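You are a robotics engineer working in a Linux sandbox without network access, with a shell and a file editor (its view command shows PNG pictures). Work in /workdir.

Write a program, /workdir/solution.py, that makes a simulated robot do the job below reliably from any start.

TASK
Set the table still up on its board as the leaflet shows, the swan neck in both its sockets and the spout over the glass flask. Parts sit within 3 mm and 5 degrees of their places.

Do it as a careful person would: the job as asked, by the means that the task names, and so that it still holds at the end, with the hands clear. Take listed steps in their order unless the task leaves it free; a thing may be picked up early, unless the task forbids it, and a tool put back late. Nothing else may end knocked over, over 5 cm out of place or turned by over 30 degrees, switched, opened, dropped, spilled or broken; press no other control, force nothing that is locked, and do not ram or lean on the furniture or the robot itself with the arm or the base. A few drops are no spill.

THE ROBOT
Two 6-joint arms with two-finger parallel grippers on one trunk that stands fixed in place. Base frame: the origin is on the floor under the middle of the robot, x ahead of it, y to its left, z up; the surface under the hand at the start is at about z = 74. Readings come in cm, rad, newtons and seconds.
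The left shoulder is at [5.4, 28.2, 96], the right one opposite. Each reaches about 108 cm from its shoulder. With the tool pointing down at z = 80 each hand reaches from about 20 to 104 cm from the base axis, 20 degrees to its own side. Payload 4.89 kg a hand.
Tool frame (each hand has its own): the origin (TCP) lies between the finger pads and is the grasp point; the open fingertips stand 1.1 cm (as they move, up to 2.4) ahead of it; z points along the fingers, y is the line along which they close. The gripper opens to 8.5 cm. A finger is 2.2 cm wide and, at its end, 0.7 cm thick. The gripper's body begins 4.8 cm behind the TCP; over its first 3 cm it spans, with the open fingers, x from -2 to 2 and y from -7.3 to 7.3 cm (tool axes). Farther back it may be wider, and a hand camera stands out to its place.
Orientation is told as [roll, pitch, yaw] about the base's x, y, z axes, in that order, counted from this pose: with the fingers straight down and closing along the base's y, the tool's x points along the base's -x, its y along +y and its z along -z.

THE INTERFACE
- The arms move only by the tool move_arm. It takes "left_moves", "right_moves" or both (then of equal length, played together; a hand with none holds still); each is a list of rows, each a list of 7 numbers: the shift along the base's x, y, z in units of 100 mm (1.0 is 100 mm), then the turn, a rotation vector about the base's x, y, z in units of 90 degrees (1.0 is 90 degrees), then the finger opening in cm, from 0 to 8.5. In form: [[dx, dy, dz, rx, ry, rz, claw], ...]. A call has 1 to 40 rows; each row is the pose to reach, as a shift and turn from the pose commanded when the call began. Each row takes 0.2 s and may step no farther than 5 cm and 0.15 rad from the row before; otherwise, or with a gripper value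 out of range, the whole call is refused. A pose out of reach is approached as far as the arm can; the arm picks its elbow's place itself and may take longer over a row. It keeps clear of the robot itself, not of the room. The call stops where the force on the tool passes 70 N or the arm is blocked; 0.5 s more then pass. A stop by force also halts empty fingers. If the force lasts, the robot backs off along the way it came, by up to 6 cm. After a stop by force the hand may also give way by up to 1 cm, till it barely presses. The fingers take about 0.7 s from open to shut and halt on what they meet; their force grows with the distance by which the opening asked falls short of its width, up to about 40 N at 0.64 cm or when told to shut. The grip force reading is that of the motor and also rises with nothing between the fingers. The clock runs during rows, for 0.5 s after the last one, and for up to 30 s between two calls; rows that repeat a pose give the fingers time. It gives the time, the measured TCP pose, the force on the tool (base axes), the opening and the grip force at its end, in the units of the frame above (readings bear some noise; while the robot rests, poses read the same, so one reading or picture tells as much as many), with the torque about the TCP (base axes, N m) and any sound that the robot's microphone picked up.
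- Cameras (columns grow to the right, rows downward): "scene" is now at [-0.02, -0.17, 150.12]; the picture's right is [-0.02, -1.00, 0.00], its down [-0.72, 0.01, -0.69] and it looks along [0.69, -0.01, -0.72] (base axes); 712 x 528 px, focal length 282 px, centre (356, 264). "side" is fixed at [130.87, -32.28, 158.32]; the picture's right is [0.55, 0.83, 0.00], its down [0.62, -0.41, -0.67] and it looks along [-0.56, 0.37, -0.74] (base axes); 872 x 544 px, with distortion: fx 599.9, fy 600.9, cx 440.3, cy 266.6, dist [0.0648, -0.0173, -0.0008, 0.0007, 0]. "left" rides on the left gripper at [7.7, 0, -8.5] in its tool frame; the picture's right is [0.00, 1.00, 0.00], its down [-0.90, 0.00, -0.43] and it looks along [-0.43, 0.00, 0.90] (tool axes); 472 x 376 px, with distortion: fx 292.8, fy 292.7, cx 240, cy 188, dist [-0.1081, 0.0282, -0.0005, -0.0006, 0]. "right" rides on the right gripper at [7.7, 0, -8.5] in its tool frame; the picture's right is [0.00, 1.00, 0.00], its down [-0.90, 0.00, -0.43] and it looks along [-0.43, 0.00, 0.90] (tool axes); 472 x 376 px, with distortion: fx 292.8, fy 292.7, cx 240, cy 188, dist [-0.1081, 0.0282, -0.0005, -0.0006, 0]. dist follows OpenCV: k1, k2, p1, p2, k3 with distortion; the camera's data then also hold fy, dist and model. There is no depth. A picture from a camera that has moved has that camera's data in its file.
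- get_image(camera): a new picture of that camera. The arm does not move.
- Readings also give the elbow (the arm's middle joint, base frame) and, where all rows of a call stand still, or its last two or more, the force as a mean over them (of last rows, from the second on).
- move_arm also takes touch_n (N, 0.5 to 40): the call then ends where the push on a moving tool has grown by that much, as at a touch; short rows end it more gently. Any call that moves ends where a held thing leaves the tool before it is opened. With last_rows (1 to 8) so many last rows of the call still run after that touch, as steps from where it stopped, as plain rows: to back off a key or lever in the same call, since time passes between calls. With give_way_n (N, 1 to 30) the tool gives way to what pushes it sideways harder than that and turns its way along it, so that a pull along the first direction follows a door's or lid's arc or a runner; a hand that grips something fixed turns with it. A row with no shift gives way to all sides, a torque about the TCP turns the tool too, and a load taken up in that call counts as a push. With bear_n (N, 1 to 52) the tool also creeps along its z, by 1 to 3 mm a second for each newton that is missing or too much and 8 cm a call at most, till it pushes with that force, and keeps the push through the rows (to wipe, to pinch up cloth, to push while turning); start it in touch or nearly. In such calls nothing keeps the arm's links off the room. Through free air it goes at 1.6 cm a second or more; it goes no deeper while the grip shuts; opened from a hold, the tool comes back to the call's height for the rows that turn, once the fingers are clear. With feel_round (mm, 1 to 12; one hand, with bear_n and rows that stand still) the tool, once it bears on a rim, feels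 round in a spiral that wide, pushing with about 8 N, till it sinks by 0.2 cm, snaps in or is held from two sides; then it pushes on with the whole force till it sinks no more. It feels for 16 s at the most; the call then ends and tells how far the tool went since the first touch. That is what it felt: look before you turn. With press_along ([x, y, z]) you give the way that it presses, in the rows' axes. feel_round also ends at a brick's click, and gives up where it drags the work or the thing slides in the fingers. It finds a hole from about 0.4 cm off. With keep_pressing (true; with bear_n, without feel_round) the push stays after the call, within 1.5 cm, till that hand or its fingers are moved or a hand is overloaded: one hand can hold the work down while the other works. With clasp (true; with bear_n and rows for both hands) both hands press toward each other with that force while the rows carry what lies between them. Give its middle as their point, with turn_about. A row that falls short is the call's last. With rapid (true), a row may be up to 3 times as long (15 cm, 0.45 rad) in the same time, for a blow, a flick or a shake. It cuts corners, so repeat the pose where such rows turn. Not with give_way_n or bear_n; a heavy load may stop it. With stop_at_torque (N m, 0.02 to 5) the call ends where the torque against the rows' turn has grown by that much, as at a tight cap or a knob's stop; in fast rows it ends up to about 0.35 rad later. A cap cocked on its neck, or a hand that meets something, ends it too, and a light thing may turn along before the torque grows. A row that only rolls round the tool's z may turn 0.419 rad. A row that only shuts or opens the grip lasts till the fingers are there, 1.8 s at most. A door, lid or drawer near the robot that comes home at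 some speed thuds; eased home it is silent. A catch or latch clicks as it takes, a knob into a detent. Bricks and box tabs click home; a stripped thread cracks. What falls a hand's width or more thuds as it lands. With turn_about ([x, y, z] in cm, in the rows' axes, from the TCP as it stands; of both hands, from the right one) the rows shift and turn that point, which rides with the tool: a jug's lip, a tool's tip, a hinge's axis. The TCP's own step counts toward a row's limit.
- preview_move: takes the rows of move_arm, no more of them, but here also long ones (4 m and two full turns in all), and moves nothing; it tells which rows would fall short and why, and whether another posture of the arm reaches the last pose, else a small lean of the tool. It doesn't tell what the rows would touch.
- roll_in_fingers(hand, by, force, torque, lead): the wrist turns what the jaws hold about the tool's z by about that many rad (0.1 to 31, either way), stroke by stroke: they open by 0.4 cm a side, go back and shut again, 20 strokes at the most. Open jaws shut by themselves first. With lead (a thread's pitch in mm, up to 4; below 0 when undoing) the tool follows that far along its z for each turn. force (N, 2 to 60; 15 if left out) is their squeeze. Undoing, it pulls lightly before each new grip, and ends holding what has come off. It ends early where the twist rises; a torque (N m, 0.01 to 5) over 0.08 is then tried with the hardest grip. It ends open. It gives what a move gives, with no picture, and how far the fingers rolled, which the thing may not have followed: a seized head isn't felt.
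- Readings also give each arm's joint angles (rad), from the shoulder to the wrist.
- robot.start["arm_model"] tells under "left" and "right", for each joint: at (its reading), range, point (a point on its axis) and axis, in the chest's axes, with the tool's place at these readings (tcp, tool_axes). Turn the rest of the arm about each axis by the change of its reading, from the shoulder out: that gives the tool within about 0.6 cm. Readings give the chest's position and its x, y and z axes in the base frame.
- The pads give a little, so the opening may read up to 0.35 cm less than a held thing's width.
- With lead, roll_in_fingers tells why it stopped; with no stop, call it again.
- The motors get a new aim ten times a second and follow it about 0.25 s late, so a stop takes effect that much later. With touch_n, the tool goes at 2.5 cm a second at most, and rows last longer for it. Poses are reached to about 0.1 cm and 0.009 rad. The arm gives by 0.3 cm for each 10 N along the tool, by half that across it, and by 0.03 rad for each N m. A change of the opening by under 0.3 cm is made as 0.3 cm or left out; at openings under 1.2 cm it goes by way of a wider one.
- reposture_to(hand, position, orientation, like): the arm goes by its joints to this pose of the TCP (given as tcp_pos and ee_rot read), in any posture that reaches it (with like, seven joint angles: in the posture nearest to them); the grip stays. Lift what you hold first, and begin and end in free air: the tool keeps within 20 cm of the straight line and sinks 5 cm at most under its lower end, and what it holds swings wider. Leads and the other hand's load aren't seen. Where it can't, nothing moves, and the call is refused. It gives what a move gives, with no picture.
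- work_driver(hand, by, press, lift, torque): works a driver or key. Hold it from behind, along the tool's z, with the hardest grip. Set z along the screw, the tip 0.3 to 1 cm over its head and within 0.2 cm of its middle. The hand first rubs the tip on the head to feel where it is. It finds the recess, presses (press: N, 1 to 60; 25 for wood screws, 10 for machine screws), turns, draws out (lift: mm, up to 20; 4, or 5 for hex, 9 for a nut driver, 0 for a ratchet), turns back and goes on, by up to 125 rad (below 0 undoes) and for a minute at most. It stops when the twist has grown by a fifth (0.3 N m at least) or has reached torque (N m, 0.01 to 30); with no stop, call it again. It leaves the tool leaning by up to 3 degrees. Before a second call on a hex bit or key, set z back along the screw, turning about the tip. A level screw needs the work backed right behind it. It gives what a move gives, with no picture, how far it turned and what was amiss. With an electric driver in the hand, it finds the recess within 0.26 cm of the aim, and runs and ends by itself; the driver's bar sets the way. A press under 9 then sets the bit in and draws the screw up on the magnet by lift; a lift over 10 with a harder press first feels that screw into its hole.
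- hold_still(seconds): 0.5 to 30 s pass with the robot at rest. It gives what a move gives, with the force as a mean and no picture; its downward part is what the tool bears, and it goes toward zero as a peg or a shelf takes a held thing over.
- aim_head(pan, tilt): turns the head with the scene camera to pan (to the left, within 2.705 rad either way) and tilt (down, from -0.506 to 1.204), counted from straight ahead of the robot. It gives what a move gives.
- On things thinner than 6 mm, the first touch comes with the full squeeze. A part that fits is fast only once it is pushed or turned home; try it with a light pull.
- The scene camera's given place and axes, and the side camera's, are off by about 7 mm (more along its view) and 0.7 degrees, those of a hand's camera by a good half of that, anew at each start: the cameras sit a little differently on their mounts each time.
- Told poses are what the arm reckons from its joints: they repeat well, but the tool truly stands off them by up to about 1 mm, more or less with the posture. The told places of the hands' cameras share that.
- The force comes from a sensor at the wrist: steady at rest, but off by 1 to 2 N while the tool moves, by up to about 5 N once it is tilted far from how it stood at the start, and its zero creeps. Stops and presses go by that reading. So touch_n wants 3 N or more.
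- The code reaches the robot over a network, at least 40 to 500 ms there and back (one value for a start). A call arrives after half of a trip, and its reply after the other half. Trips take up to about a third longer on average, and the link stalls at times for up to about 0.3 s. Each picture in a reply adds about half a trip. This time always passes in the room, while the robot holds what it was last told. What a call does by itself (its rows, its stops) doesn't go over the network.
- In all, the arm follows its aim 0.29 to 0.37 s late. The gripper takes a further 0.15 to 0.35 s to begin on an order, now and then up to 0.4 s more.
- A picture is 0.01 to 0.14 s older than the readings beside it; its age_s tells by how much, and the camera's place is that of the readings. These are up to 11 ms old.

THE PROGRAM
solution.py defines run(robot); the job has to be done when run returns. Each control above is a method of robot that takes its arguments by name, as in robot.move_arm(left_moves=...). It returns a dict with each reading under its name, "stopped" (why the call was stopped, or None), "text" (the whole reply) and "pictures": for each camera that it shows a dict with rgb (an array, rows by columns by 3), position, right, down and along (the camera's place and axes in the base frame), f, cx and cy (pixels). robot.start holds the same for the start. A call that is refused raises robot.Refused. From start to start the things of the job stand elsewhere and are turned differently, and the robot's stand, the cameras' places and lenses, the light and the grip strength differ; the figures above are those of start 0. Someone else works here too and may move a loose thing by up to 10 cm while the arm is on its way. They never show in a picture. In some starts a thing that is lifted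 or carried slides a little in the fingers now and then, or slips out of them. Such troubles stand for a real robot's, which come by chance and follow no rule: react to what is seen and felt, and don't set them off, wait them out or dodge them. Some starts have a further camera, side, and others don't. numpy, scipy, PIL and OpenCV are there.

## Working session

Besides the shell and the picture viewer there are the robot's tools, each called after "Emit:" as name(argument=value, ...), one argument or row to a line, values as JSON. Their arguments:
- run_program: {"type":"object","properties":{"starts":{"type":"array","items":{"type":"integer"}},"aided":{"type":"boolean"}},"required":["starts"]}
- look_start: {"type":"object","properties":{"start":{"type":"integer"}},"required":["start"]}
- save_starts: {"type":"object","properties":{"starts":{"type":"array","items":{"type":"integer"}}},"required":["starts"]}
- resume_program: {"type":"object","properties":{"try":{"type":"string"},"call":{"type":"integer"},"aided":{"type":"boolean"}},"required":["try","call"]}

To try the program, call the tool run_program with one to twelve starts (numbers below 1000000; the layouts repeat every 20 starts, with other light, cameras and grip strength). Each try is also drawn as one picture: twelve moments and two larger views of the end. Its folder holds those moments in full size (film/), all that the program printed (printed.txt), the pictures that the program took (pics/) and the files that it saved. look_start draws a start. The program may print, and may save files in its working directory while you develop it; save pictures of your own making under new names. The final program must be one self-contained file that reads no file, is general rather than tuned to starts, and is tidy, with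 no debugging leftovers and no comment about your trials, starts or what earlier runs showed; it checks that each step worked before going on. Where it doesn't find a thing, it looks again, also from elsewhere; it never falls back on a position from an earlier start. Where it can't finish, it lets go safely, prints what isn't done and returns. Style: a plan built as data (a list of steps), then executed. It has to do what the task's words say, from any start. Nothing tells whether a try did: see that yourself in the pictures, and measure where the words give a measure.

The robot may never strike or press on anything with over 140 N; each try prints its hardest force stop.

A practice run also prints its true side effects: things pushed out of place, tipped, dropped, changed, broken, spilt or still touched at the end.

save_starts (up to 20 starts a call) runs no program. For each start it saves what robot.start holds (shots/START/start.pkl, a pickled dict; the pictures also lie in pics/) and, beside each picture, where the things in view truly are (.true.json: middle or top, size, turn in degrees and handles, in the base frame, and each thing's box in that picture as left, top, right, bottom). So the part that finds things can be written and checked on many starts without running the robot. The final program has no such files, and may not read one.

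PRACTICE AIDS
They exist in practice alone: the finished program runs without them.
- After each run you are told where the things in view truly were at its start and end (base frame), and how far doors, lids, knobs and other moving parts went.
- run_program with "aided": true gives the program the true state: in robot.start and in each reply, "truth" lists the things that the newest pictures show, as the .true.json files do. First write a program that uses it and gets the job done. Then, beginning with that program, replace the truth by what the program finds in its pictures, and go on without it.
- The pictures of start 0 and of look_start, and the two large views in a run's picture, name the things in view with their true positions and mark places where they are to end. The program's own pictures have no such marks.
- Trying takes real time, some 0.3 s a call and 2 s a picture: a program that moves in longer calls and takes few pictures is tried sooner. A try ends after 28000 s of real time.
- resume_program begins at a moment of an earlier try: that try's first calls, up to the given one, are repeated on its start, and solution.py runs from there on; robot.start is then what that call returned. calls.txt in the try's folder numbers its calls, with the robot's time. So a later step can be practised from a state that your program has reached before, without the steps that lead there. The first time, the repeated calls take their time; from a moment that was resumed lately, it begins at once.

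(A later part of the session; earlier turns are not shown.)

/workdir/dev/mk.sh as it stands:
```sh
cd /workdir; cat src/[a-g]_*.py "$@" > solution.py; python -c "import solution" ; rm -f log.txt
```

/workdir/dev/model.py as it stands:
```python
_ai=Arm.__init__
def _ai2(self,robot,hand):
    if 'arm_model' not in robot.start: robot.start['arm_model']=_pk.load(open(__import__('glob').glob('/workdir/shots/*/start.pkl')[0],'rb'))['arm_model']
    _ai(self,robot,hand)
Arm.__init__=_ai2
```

Emit:
run_program(
  starts=[66,68,69,70,71,72,73,74,75,76,77,107],
)

```text
start 66: the program ran to its end; ended at 602 s after 265 calls; force stops 0; side effects: none; picture: runs/044_start66/film.png
truly, at the start (base frame, cm): still board middle [78.9, 8.7, 79.1], turned -89.0 degrees; spirit burner middle [77.3, 47.3, 75.7], turned 153.0 degrees; iron trivet middle [78.5, 37.0, 76.2], turned 3.0 degrees; copper boiler middle [56.0, 48.7, 77.5], turned -59.0 degrees; brass sieve middle [50.1, 8.7, 75.7], turned -75.0 degrees; copper column middle [68.7, 47.7, 76.5], turned 22.0 degrees; onion dome middle [60.6, 14.2, 76.9], turned -151.0 degrees; copper cooler middle [66.3, -11.3, 78.5], turned -84.0 degrees; swan neck pipe middle [77.6, -19.5, 80.2], turned -112.0 degrees; glass flask middle [56.2, -15.8, 76.5], turned -66.0 degrees; pipe rest middle [77.6, -19.5, 77.7], turned -112.0 degrees; leaflet middle [99.5, 38.8, 87.3], turned -94.0 degrees
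truly, at the end (base frame, cm): still board middle [78.9, 8.7, 79.1], turned -89.0 degrees; spirit burner middle [78.8, 16.7, 77.5], turned 123.0 degrees; iron trivet middle [78.8, 16.7, 78.0], turned 31.0 degrees; copper boiler middle [78.8, 16.7, 83.2], turned -103.0 degrees; brass sieve middle [78.8, 16.7, 86.8], turned -58.0 degrees; copper column middle [78.9, 16.7, 88.2], turned -8.0 degrees; onion dome middle [78.8, 16.7, 92.6], turned -150.0 degrees; copper cooler middle [78.9, 2.0, 86.3], turned -89.0 degrees; swan neck pipe middle [78.9, 10.1, 94.4], turned -89.0 degrees; glass flask middle [79.1, -2.2, 78.3], turned 11.0 degrees
The still is set up.

start 68: the program ran to its end; ended at 615 s after 282 calls; force stops 0; side effects: none; picture: runs/044_start68/film.png
truly, at the start (base frame, cm): still board middle [70.7, -8.7, 79.1], turned 6.0 degrees; spirit burner middle [58.5, 3.6, 75.7], turned 77.0 degrees; iron trivet middle [69.5, 25.5, 76.2], turned -124.0 degrees; copper boiler middle [56.5, 40.3, 77.5], turned 86.0 degrees; brass sieve middle [54.8, 17.9, 75.7], turned -128.0 degrees; copper column middle [68.8, 39.6, 76.5], turned 165.0 degrees; onion dome middle [46.7, -12.8, 76.9], turned -154.0 degrees; copper cooler middle [56.3, -34.1, 78.5], turned 81.0 degrees; swan neck pipe middle [66.6, -27.6, 80.2], turned -77.0 degrees; glass flask middle [47.0, -38.2, 76.5], turned 114.0 degrees; pipe rest middle [66.6, -27.6, 77.7], turned -77.0 degrees; leaflet middle [91.9, 30.8, 87.3], turned -100.0 degrees
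truly, at the end (base frame, cm): still board middle [70.7, -8.7, 79.1], turned 6.0 degrees; spirit burner middle [62.7, -9.5, 77.5], turned 48.0 degrees; iron trivet middle [62.8, -9.5, 78.0], turned -114.0 degrees; copper boiler middle [62.8, -9.6, 83.2], turned 36.0 degrees; brass sieve middle [62.8, -9.6, 86.8], turned -132.0 degrees; copper column middle [62.8, -9.6, 88.2], turned 126.0 degrees; onion dome middle [62.9, -9.6, 92.6], turned -147.0 degrees; copper cooler middle [77.5, -8.0, 86.3], turned 6.0 degrees; swan neck pipe middle [69.3, -8.8, 94.4], turned 6.0 degrees; glass flask middle [81.6, -7.6, 78.3], turned 135.0 degrees
Setback: the burner is not where it was.
The still is set up.

start 69: the program ran to its end; ended at 595 s after 268 calls; force stops 0; side effects: none; picture: runs/044_start69/film.png
truly, at the start (base frame, cm): still board middle [69.3, -13.8, 79.1], turned -10.0 degrees; spirit burner middle [48.3, 14.3, 75.7], turned 93.0 degrees; iron trivet middle [69.6, 15.7, 76.2], turned 90.0 degrees; copper boiler middle [56.8, 31.6, 77.5], turned -6.0 degrees; brass sieve middle [45.3, -17.3, 75.7], turned -25.0 degrees; copper column middle [55.6, 6.7, 76.5], turned 1.0 degrees; onion dome middle [62.6, -41.1, 76.9], turned -127.0 degrees; copper cooler middle [48.1, -43.1, 78.5], turned 116.0 degrees; swan neck pipe middle [78.5, -35.7, 80.2], turned -81.0 degrees; glass flask middle [63.2, -30.3, 76.5], turned 100.0 degrees; pipe rest middle [78.5, -35.7, 77.7], turned -81.0 degrees
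truly, at the end (base frame, cm): still board middle [69.3, -13.8, 79.1], turned -10.0 degrees; spirit burner middle [61.4, -12.4, 77.5], turned 68.0 degrees; iron trivet middle [61.4, -12.3, 78.0], turned 110.0 degrees; copper boiler middle [61.4, -12.2, 83.2], turned -46.0 degrees; brass sieve middle [61.4, -12.3, 86.8], turned -4.0 degrees; copper column middle [61.4, -12.3, 88.2], turned -9.0 degrees; onion dome middle [61.4, -12.3, 92.6], turned -91.0 degrees; copper cooler middle [76.0, -14.9, 86.3], turned -10.0 degrees; swan neck pipe middle [67.9, -13.5, 94.4], turned -10.0 degrees; glass flask middle [80.1, -15.7, 78.3], turned 90.0 degrees
The still is set up.

start 70: the program ran to its end; ended at 831 s after 395 calls; force stops 0; side effects: none; picture: runs/044_start70/film.png
truly, at the start (base frame, cm): still board middle [71.1, 4.3, 79.1], turned -96.0 degrees; spirit burner middle [54.7, 16.5, 75.7], turned 25.0 degrees; iron trivet middle [69.7, 36.5, 76.2], turned 97.0 degrees; copper boiler middle [54.0, 34.5, 77.5], turned -86.0 degrees; brass sieve middle [46.9, 13.9, 75.7], turned 68.0 degrees; copper column middle [74.1, 50.0, 76.5], turned 106.0 degrees; onion dome middle [54.0, -3.4, 76.9], turned 105.0 degrees; copper cooler middle [52.2, -40.1, 78.5], turned -71.0 degrees; swan neck pipe middle [70.3, -28.4, 80.2], turned -70.0 degrees; glass flask middle [53.5, -26.2, 76.5], turned 40.0 degrees; pipe rest middle [70.3, -28.4, 77.7], turned -70.0 degrees; leaflet middle [92.8, 39.4, 87.3], turned -91.0 degrees
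truly, at the end (base frame, cm): still board middle [71.1, 4.3, 79.1], turned -96.0 degrees; spirit burner middle [71.9, 12.3, 77.5], turned 30.0 degrees; iron trivet middle [71.9, 12.2, 78.0], turned 24.0 degrees; copper boiler middle [71.8, 12.3, 83.2], turned -107.0 degrees; brass sieve middle [71.8, 12.2, 86.8], turned 77.0 degrees; copper column middle [71.8, 12.3, 88.2], turned 110.0 degrees; onion dome middle [71.9, 12.3, 92.6], turned 115.0 degrees; copper cooler middle [70.4, -2.5, 86.3], turned -96.0 degrees; swan neck pipe middle [71.2, 5.8, 94.4], turned -96.0 degrees; glass flask middle [70.0, -6.6, 78.3], turned 120.0 degrees
Setback: it slipped out of the fingers.
Setback: the burner is not where it was.
Setback: the trivet does not go in.
The still is set up.

start 71: the program ran to its end; ended at 575 s after 284 calls; force stops 0; side effects: none; picture: runs/044_start71/film.png
truly, at the start (base frame, cm): still board middle [65.0, 2.0, 79.1], turned -83.0 degrees; spirit burner middle [58.8, 39.4, 75.7], turned -164.0 degrees; iron trivet middle [68.0, 27.4, 76.2], turned 72.0 degrees; copper boiler middle [51.4, 26.9, 77.5], turned -175.0 degrees; brass sieve middle [46.3, 14.1, 75.7], turned 96.0 degrees; copper column middle [69.8, 43.0, 76.5], turned 122.0 degrees; onion dome middle [49.5, 1.9, 76.9], turned -61.0 degrees; copper cooler middle [50.6, -12.1, 78.5], turned 89.0 degrees; swan neck pipe middle [59.4, -28.5, 80.2], turned -100.0 degrees; glass flask middle [41.1, -11.9, 76.5], turned 83.0 degrees; pipe rest middle [59.4, -28.5, 77.7], turned -100.0 degrees; leaflet middle [90.1, 22.9, 87.3], turned -79.0 degrees
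truly, at the end (base frame, cm): still board middle [65.0, 2.0, 79.1], turned -83.0 degrees; spirit burner middle [64.0, 10.0, 77.5], turned 159.0 degrees; iron trivet middle [64.0, 9.9, 78.0], turned 37.0 degrees; copper boiler middle [64.0, 9.9, 83.2], turned 178.0 degrees; brass sieve middle [64.0, 10.0, 86.8], turned 74.0 degrees; copper column middle [64.0, 10.0, 88.2], turned 80.0 degrees; onion dome middle [64.0, 10.0, 92.6], turned -54.0 degrees; copper cooler middle [65.8, -4.7, 86.3], turned -83.0 degrees; swan neck pipe middle [64.8, 3.5, 94.4], turned -83.0 degrees; glass flask middle [66.4, -8.9, 78.3], turned 45.0 degrees
Setback: the column is not where it was.
The still is set up.

start 72: the program ran to its end; ended at 647 s after 283 calls; force stops 0; side effects: none; picture: runs/044_start72/film.png
truly, at the start (base frame, cm): still board middle [71.3, -2.7, 79.1], turned -86.0 degrees; spirit burner middle [58.3, -14.1, 75.7], turned 70.0 degrees; iron trivet middle [79.6, 20.6, 76.2], turned -96.0 degrees; copper boiler middle [58.9, 24.7, 77.5], turned 59.0 degrees; brass sieve middle [51.9, -4.8, 75.7], turned -34.0 degrees; copper column middle [78.3, 38.0, 76.5], turned -3.0 degrees; onion dome middle [53.8, -22.9, 76.9], turned -170.0 degrees; copper cooler middle [57.6, -39.2, 78.5], turned 138.0 degrees; swan neck pipe middle [77.2, -34.4, 80.2], turned -65.0 degrees; glass flask middle [72.1, -52.7, 76.5], turned -137.0 degrees; pipe rest middle [77.2, -34.4, 77.7], turned -65.0 degrees
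truly, at the end (base frame, cm): still board middle [71.3, -2.7, 79.1], turned -86.0 degrees; spirit burner middle [70.7, 5.3, 77.5], turned 74.0 degrees; iron trivet middle [70.7, 5.4, 78.0], turned -86.0 degrees; copper boiler middle [70.8, 5.3, 83.2], turned 33.0 degrees; brass sieve middle [70.8, 5.3, 86.8], turned -45.0 degrees; copper column middle [70.7, 5.3, 88.2], turned -29.0 degrees; onion dome middle [70.7, 5.3, 92.6], turned -149.0 degrees; copper cooler middle [71.7, -9.4, 86.3], turned -86.0 degrees; swan neck pipe middle [71.1, -1.2, 94.4], turned -86.0 degrees; glass flask middle [71.9, -13.6, 78.3], turned -20.0 degrees
The still is set up.

start 73: the program ran to its end; ended at 648 s after 317 calls; force stops 0; side effects: none; picture: runs/044_start73/film.png
truly, at the start (base frame, cm): still board middle [82.8, -1.2, 79.1], turned -100.0 degrees; spirit burner middle [66.4, 10.9, 75.7], turned -82.0 degrees; iron trivet middle [79.4, 22.7, 76.2], turned -115.0 degrees; copper boiler middle [69.0, 41.1, 77.5], turned -80.0 degrees; brass sieve middle [65.1, -4.8, 75.7], turned 136.0 degrees; copper column middle [88.7, 38.9, 76.5], turned 89.0 degrees; onion dome middle [61.9, -15.1, 76.9], turned 8.0 degrees; copper cooler middle [102.4, -16.0, 78.5], turned -48.0 degrees; swan neck pipe middle [90.6, -30.8, 80.2], turned -103.0 degrees; glass flask middle [62.9, -28.0, 76.5], turned -132.0 degrees; pipe rest middle [90.6, -30.8, 77.7], turned -103.0 degrees
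truly, at the end (base frame, cm): still board middle [82.8, -1.2, 79.1], turned -100.0 degrees; spirit burner middle [84.2, 6.6, 77.5], turned -77.0 degrees; iron trivet middle [84.3, 6.7, 78.0], turned -100.0 degrees; copper boiler middle [84.3, 6.7, 83.2], turned -120.0 degrees; brass sieve middle [84.2, 6.6, 86.8], turned 171.0 degrees; copper column middle [84.3, 6.7, 88.2], turned 41.0 degrees; onion dome middle [84.2, 6.7, 92.6], turned 13.0 degrees; copper cooler middle [81.8, -7.9, 86.3], turned -100.0 degrees; swan neck pipe middle [83.2, 0.3, 94.4], turned -99.0 degrees; glass flask middle [81.0, -12.1, 78.3], turned -53.0 degrees
Setback: it slipped out of the fingers.
The still is set up.

start 74: the program ran to its end; ended at 587 s after 287 calls; force stops 0; side effects: none; picture: runs/044_start74/film.png
truly, at the start (base frame, cm): still board middle [66.7, -1.1, 79.1], turned -97.0 degrees; spirit burner middle [50.7, 31.4, 75.7], turned 82.0 degrees; iron trivet middle [64.7, 27.7, 76.2], turned 172.0 degrees; copper boiler middle [57.7, 44.4, 77.5], turned 55.0 degrees; brass sieve middle [53.9, 0.2, 75.7], turned -73.0 degrees; copper column middle [76.3, 41.1, 76.5], turned -107.0 degrees; onion dome middle [50.6, -16.7, 76.9], turned 26.0 degrees; copper cooler middle [52.4, -43.6, 78.5], turned 140.0 degrees; swan neck pipe middle [77.5, -32.2, 80.2], turned -111.0 degrees; glass flask middle [63.7, -24.8, 76.5], turned -127.0 degrees; leaflet middle [95.3, 29.7, 87.3], turned -95.0 degrees; pipe rest middle [77.5, -32.2, 77.7], turned -111.0 degrees
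truly, at the end (base frame, cm): still board middle [66.7, -1.1, 79.1], turned -97.0 degrees; spirit burner middle [67.5, 6.9, 77.5], turned 76.0 degrees; iron trivet middle [67.7, 6.9, 78.0], turned 143.0 degrees; copper boiler middle [67.6, 6.9, 83.2], turned 18.0 degrees; brass sieve middle [67.6, 6.8, 86.8], turned -48.0 degrees; copper column middle [67.5, 6.9, 88.2], turned -130.0 degrees; onion dome middle [67.6, 6.8, 92.6], turned 50.0 degrees; copper cooler middle [65.9, -7.8, 86.3], turned -97.0 degrees; swan neck pipe middle [66.9, 0.4, 94.4], turned -97.0 degrees; glass flask middle [65.5, -12.1, 78.3], turned -43.0 degrees
The still is set up.

start 75: the program ran to its end; ended at 612 s after 268 calls; force stops 0; side effects: none; picture: runs/044_start75/film.png
truly, at the start (base frame, cm): still board middle [78.3, -4.1, 79.1], turned -171.0 degrees; spirit burner middle [74.4, 13.5, 75.7], turned -99.0 degrees; iron trivet middle [86.7, 14.3, 76.2], turned 135.0 degrees; copper boiler middle [64.3, 45.4, 77.5], turned -161.0 degrees; brass sieve middle [88.4, 31.4, 75.7], turned -82.0 degrees; copper column middle [81.0, 45.0, 76.5], turned -135.0 degrees; onion dome middle [53.2, -3.9, 76.9], turned -133.0 degrees; copper cooler middle [62.2, -36.3, 78.5], turned -104.0 degrees; swan neck pipe middle [89.7, -32.1, 80.2], turned -80.0 degrees; glass flask middle [102.0, -9.4, 76.5], turned -146.0 degrees; pipe rest middle [89.7, -32.1, 77.7], turned -80.0 degrees
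truly, at the end (base frame, cm): still board middle [78.3, -4.1, 79.1], turned -171.0 degrees; spirit burner middle [86.2, -2.9, 77.5], turned -120.0 degrees; iron trivet middle [86.1, -2.8, 78.0], turned -171.0 degrees; copper boiler middle [86.1, -2.8, 83.2], turned 162.0 degrees; brass sieve middle [86.2, -2.8, 86.8], turned -103.0 degrees; copper column middle [86.2, -2.9, 88.2], turned -171.0 degrees; onion dome middle [86.2, -2.9, 92.6], turned -139.0 degrees; copper cooler middle [71.6, -5.1, 86.3], turned -171.0 degrees; swan neck pipe middle [79.7, -3.9, 94.4], turned -171.0 degrees; glass flask middle [67.4, -5.7, 78.3], turned -152.0 degrees
The still is set up.

start 76: the program ran to its end; ended at 658 s after 287 calls; force stops 0; side effects: none; picture: runs/044_start76/film.png
truly, at the start (base frame, cm): still board middle [82.1, -5.0, 79.1], turned 96.0 degrees; spirit burner middle [63.7, -0.9, 75.7], turned 15.0 degrees; iron trivet middle [81.5, 19.6, 76.2], turned -83.0 degrees; copper boiler middle [64.4, 23.0, 77.5], turned -121.0 degrees; brass sieve middle [55.3, -8.2, 75.7], turned 4.0 degrees; copper column middle [70.1, 39.7, 76.5], turned -178.0 degrees; onion dome middle [65.0, -16.0, 76.9], turned 155.0 degrees; copper cooler middle [68.0, -30.9, 78.5], turned -63.0 degrees; swan neck pipe middle [81.6, -36.2, 80.2], turned -104.0 degrees; glass flask middle [94.3, -20.4, 76.5], turned -4.0 degrees; pipe rest middle [81.6, -36.2, 77.7], turned -104.0 degrees; leaflet middle [105.2, 17.3, 87.3], turned -83.0 degrees
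truly, at the end (base frame, cm): still board middle [82.1, -5.0, 79.1], turned 96.0 degrees; spirit burner middle [82.9, -13.0, 77.5], turned -8.0 degrees; iron trivet middle [82.9, -13.0, 78.0], turned -145.0 degrees; copper boiler middle [83.0, -13.0, 83.2], turned -160.0 degrees; brass sieve middle [83.0, -13.0, 86.8], turned -20.0 degrees; copper column middle [83.0, -13.0, 88.2], turned 129.0 degrees; onion dome middle [83.0, -12.9, 92.6], turned 147.0 degrees; copper cooler middle [81.4, 1.8, 86.3], turned 96.0 degrees; swan neck pipe middle [82.3, -6.5, 94.4], turned 96.0 degrees; glass flask middle [81.1, 6.0, 78.3], turned 76.0 degrees
The still is set up.

start 77: the program ran to its end; ended at 669 s after 292 calls; force stops 0; side effects: none; picture: runs/044_start77/film.png
truly, at the start (base frame, cm): still board middle [76.8, 5.2, 79.1], turned 163.0 degrees; spirit burner middle [77.0, 22.0, 75.7], turned -83.0 degrees; iron trivet middle [78.5, 34.3, 76.2], turned -110.0 degrees; copper boiler middle [62.1, 50.8, 77.5], turned -144.0 degrees; brass sieve middle [59.2, 24.6, 75.7], turned -161.0 degrees; copper column middle [79.5, 50.1, 76.5], turned 1.0 degrees; onion dome middle [65.3, -27.2, 76.9], turned 173.0 degrees; copper cooler middle [50.7, -3.9, 78.5], turned -110.0 degrees; swan neck pipe middle [74.2, -22.3, 80.2], turned -87.0 degrees; glass flask middle [60.7, -13.7, 76.5], turned 153.0 degrees; pipe rest middle [74.2, -22.3, 77.7], turned -87.0 degrees
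truly, at the end (base frame, cm): still board middle [76.8, 5.2, 79.1], turned 164.0 degrees; spirit burner middle [84.5, 2.9, 77.5], turned -98.0 degrees; iron trivet middle [84.4, 2.9, 78.0], turned -76.0 degrees; copper boiler middle [84.5, 2.9, 83.2], turned 173.0 degrees; brass sieve middle [84.5, 2.9, 86.8], turned -177.0 degrees; copper column middle [84.5, 2.9, 88.2], turned -46.0 degrees; onion dome middle [84.5, 2.9, 92.6], turned -159.0 degrees; copper cooler middle [70.3, 7.1, 86.3], turned 163.0 degrees; swan neck pipe middle [78.2, 4.7, 94.4], turned 164.0 degrees; glass flask middle [66.2, 8.3, 78.3], turned 164.0 degrees
Setback: the burner is not where it was.
The still is set up.

start 107: the program ran to its end; ended at 640 s after 289 calls; force stops 0; side effects: none; picture: runs/044_start107/film.png
truly, at the start (base frame, cm): still board middle [88.7, 4.5, 79.1], turned 20.0 degrees; spirit burner middle [66.1, 13.6, 75.7], turned -117.0 degrees; iron trivet middle [70.5, 25.0, 76.2], turned -21.0 degrees; copper boiler middle [71.4, 50.5, 77.5], turned 123.0 degrees; brass sieve middle [57.5, 42.4, 75.7], turned -132.0 degrees; copper column middle [91.4, 39.9, 76.5], turned 83.0 degrees; onion dome middle [61.2, -3.1, 76.9], turned 150.0 degrees; copper cooler middle [67.9, -30.2, 78.5], turned -139.0 degrees; swan neck pipe middle [87.1, -21.9, 80.2], turned -80.0 degrees; glass flask middle [57.8, 13.7, 76.5], turned -124.0 degrees; pipe rest middle [87.1, -21.9, 77.7], turned -80.0 degrees
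truly, at the end (base frame, cm): still board middle [84.5, 4.5, 79.1], turned 20.0 degrees; spirit burner middle [76.9, 1.8, 77.5], turned -141.0 degrees; iron trivet middle [76.9, 1.7, 78.0], turned -100.0 degrees; copper boiler middle [76.9, 1.7, 83.2], turned 82.0 degrees; brass sieve middle [76.9, 1.7, 86.8], turned -142.0 degrees; copper column middle [77.0, 1.7, 88.2], turned 57.0 degrees; onion dome middle [76.9, 1.7, 92.6], turned 155.0 degrees; copper cooler middle [90.8, 6.9, 86.3], turned 20.0 degrees; swan neck pipe middle [83.0, 3.9, 94.4], turned 21.0 degrees; glass flask middle [94.8, 8.2, 78.3], turned -89.0 degrees
The still is set up.
```

```bash
cat /tmp/meas.py | cut -c1-200 | head -30
```

```text
import numpy as np,sys
S=dict(bur=(-8,77.5),tri=(-8,78.0),boi=(-8,83.2),sie=(-8,86.8),col=(-8,88.2),dom=(-8,92.6),coo=(6.72,86.3),nec=(-1.5,94.4),fla=(11,78.3))
for line in sys.stdin:
    k,*v=line.split(); v=list(map(float,v)); bx,by,ba=v[:3]; P=np.reshape(v[3:30],(9,3)); ty,cy,ny=v[30:]
    a=np.radians(ba); e=[np.linalg.norm(p-(bx+x*np.cos(a),by+x*np.sin(a),z)) for p,(x,z) in zip(P,S.values())]
    w=lambda d,m:abs((d+m/2)%m-m/2)
    print(k,'worst %.1f mm (%s)'%(10*max(e),list(S)[np.argmax(e)]),'worst turn %.0f deg'%max(w(ty-ba,120),w(cy-ba,360),w(ny-ba,360)))
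```

```bash
cd /workdir && python /tmp/meas.py <<'EOF'
66 78.9 8.7 -89 78.8 16.7 77.5 78.8 16.7 78.0 78.8 16.7 83.2 78.8 16.7 86.8 78.9 16.7 88.2 78.8 16.7 92.6 78.9 2.0 86.3 78.9 10.1 94.4 79.1 -2.2 78.3 31 -89 -89
68 70.7 -8.7 6 62.7 -9.5 77.5 62.8 -9.5 78.0 62.8 -9.6 83.2 62.8 -9.6 86.8 62.8 -9.6 88.2 62.9 -9.6 92.6 77.5 -8.0 86.3 69.3 -8.8 94.4 81.6 -7.6 78.3 -114 6 6
69 69.3 -13.8 -10 61.4 -12.4 77.5 61.4 -12.3 78.0 61.4 -12.2 83.2 61.4 -12.3 86.8 61.4 -12.3 88.2 61.4 -12.3 92.6 76.0 -14.9 86.3 67.9 -13.5 94.4 80.1 -15.7 78.3 110 -10 -10
70 71.1 4.3 -96 71.9 12.3 77.5 71.9 12.2 78.0 71.8 12.3 83.2 71.8 12.2 86.8 71.8 12.3 88.2 71.9 12.3 92.6 70.4 -2.5 86.3 71.2 5.8 94.4 70.0 -6.6 78.3 24 -96 -96
71 65.0 2.0 -83 64.0 10.0 77.5 64.0 9.9 78.0 64.0 9.9 83.2 64.0 10.0 86.8 64.0 10.0 88.2 64.0 10.0 92.6 65.8 -4.7 86.3 64.8 3.5 94.4 66.4 -8.9 78.3 37 -83 -83
72 71.3 -2.7 -86 70.7 5.3 77.5 70.7 5.4 78.0 70.8 5.3 83.2 70.8 5.3 86.8 70.7 5.3 88.2 70.7 5.3 92.6 71.7 -9.4 86.3 71.1 -1.2 94.4 71.9 -13.6 78.3 -86 -86 -86
73 82.8 -1.2 -100 84.2 6.6 77.5 84.3 6.7 78.0 84.3 6.7 83.2 84.2 6.6 86.8 84.3 6.7 88.2 84.2 6.7 92.6 81.8 -7.9 86.3 83.2 0.3 94.4 81.0 -12.1 78.3 -100 -100 -99
74 66.7 -1.1 -97 67.5 6.9 77.5 67.7 6.9 78.0 67.6 6.9 83.2 67.6 6.8 86.8 67.5 6.9 88.2 67.6 6.8 92.6 65.9 -7.8 86.3 66.9 0.4 94.4 65.5 -12.1 78.3 143 -97 -97
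75 78.3 -4.1 -171 86.2 -2.9 77.5 86.1 -2.8 78.0 86.1 -2.8 83.2 86.2 -2.8 86.8 86.2 -2.9 88.2 86.2 -2.9 92.6 71.6 -5.1 86.3 79.7 -3.9 94.4 67.4 -5.7 78.3 -171 -171 -171
76 82.1 -5.0 96 82.9 -13.0 77.5 82.9 -13.0 78.0 83.0 -13.0 83.2 83.0 -13.0 86.8 83.0 -13.0 88.2 83.0 -12.9 92.6 81.4 1.8 86.3 82.3 -6.5 94.4 81.1 6.0 78.3 -145 96 96
77 76.8 5.2 164 84.5 2.9 77.5 84.4 2.9 78.0 84.5 2.9 83.2 84.5 2.9 86.8 84.5 2.9 88.2 84.5 2.9 92.6 70.3 7.1 86.3 78.2 4.7 94.4 66.2 8.3 78.3 -76 163 164
107 84.5 4.5 20 76.9 1.8 77.5 76.9 1.7 78.0 76.9 1.7 83.2 76.9 1.7 86.8 77.0 1.7 88.2 76.9 1.7 92.6 90.8 6.9 86.3 83.0 3.9 94.4 94.8 8.2 78.3 -100 20 21
EOF
```

```text
66 worst 1.4 mm (col) worst turn 0 deg
68 worst 1.7 mm (dom) worst turn 0 deg
69 worst 2.1 mm (boi) worst turn 0 deg
70 worst 1.5 mm (sie) worst turn 0 deg
71 worst 0.6 mm (bur) worst turn 0 deg
72 worst 1.8 mm (fla) worst turn 0 deg
73 worst 1.9 mm (coo) worst turn 1 deg
74 worst 1.8 mm (bur) worst turn 0 deg
75 worst 1.3 mm (fla) worst turn 0 deg
76 worst 1.6 mm (fla) worst turn 1 deg
77 worst 1.3 mm (tri) worst turn 1 deg
107 worst 1.3 mm (nec) worst turn 1 deg
```

View /workdir/runs/044_start70/film.png

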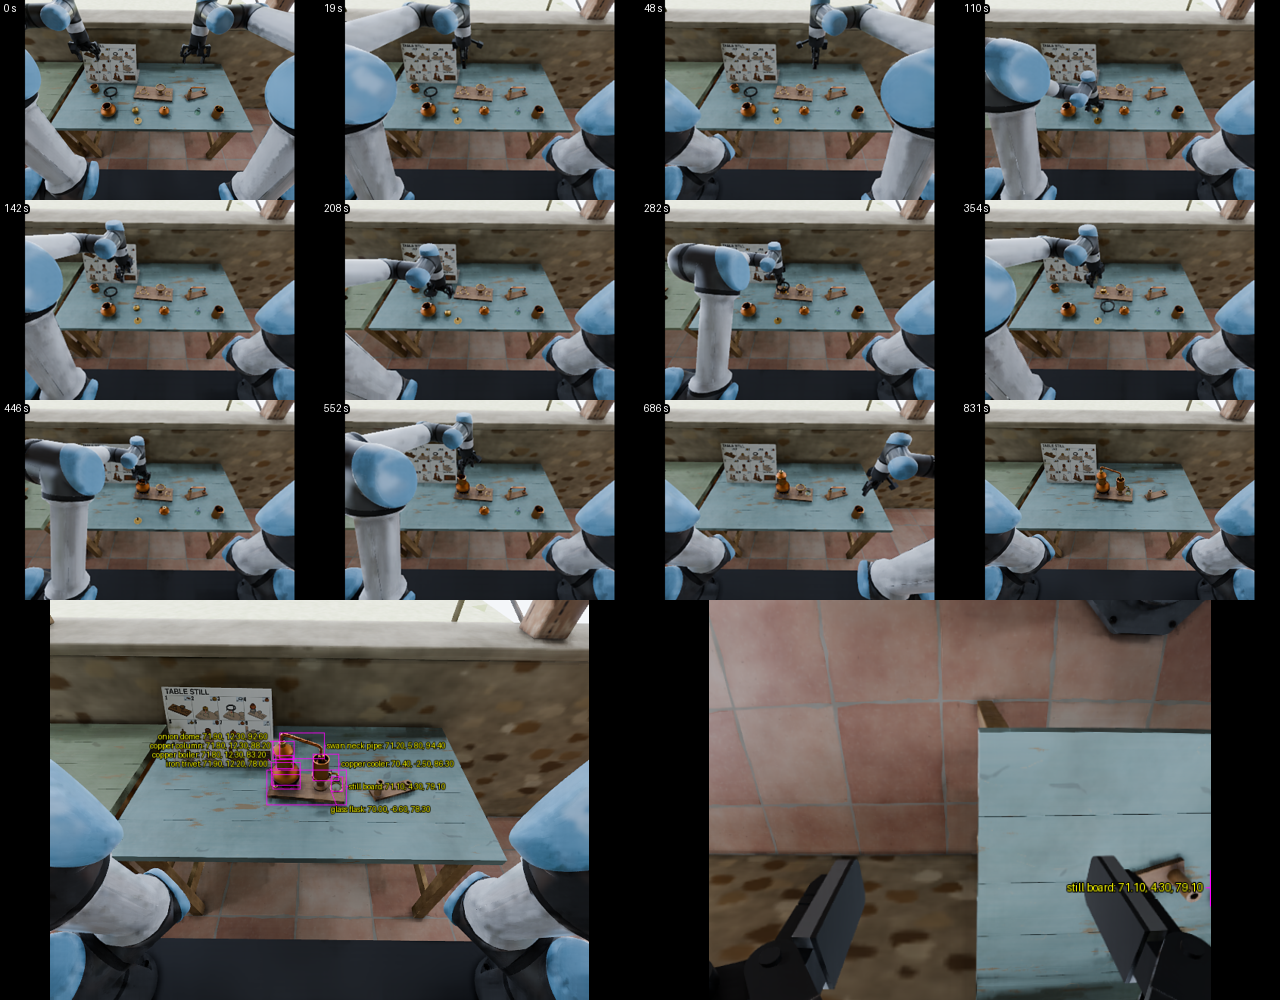

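```bash
cd /workdir && sh dev/mk.sh dev/hooks.py dev/model.py; wc -l solution.py
```

```text
2035 solution.py
```

Emit:
resume_program(
  try="035_start47",
  call=50,
  aided=true,
)

```text
start 47: the program ran to its end; ended at 901 s after 338 calls; force stops 0; side effects: none; picture: runs/045_start47/film.png
truly, at the start (base frame, cm): still board middle [88.7, 4.5, 79.1], turned 20.0 degrees; spirit burner middle [66.1, 13.6, 75.7], turned -117.0 degrees; iron trivet middle [70.5, 25.0, 76.2], turned -21.0 degrees; copper boiler middle [71.4, 50.5, 77.5], turned 123.0 degrees; brass sieve middle [57.5, 42.4, 75.7], turned -132.0 degrees; copper column middle [91.4, 39.9, 76.5], turned 83.0 degrees; onion dome middle [61.2, -3.1, 76.9], turned 150.0 degrees; copper cooler middle [67.9, -30.2, 78.5], turned -139.0 degrees; swan neck pipe middle [87.1, -21.9, 80.2], turned -80.0 degrees; glass flask middle [57.8, 13.7, 76.5], turned -124.0 degrees; pipe rest middle [87.1, -21.9, 77.7], turned -80.0 degrees
truly, at the end (base frame, cm): still board middle [84.9, 4.0, 79.1], turned 18.0 degrees; spirit burner middle [77.3, 1.5, 77.5], turned -143.0 degrees; iron trivet middle [77.3, 1.4, 78.0], turned -102.0 degrees; copper boiler middle [77.4, 1.5, 83.2], turned 81.0 degrees; brass sieve middle [77.3, 1.5, 86.8], turned -159.0 degrees; copper column middle [77.3, 1.4, 88.2], turned 56.0 degrees; onion dome middle [77.3, 1.4, 92.6], turned 153.0 degrees; copper cooler middle [91.3, 6.0, 86.3], turned 18.0 degrees; swan neck pipe middle [83.4, 3.4, 94.4], turned 18.0 degrees; glass flask middle [95.2, 7.3, 78.3], turned -91.0 degrees
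The still is set up.
highs | DRAW, search boa, DRAW, search boa, DRAW, search boa, search nec=done
final bur 0.03, tri 0.13, boi 0.11, sie 0.03, col 0.13, dom 0.13, fla 0.19, coo 0.08, nec 0.15
```

```bash
cd /workdir && sh dev/mk.sh && cmp solution.py runs/044_start70/solution.py && echo "solution.py is the file that ran in 044" && grep -nE "open\(|truth|pickle|imwrite|np\.save|\.load\(" solution.py; grep -n "print(" solution.py; awk 'length>120' solution.py | wc -l
```

```text
solution.py is the file that ran in 044
1917:                print(f"Setback: {trouble}.")
1933:        print(f"Not in place: {', '.join(undone)}." if undone else "The still is set up.")
1941:        print(f"Stopped by {error!r}.")
0
```

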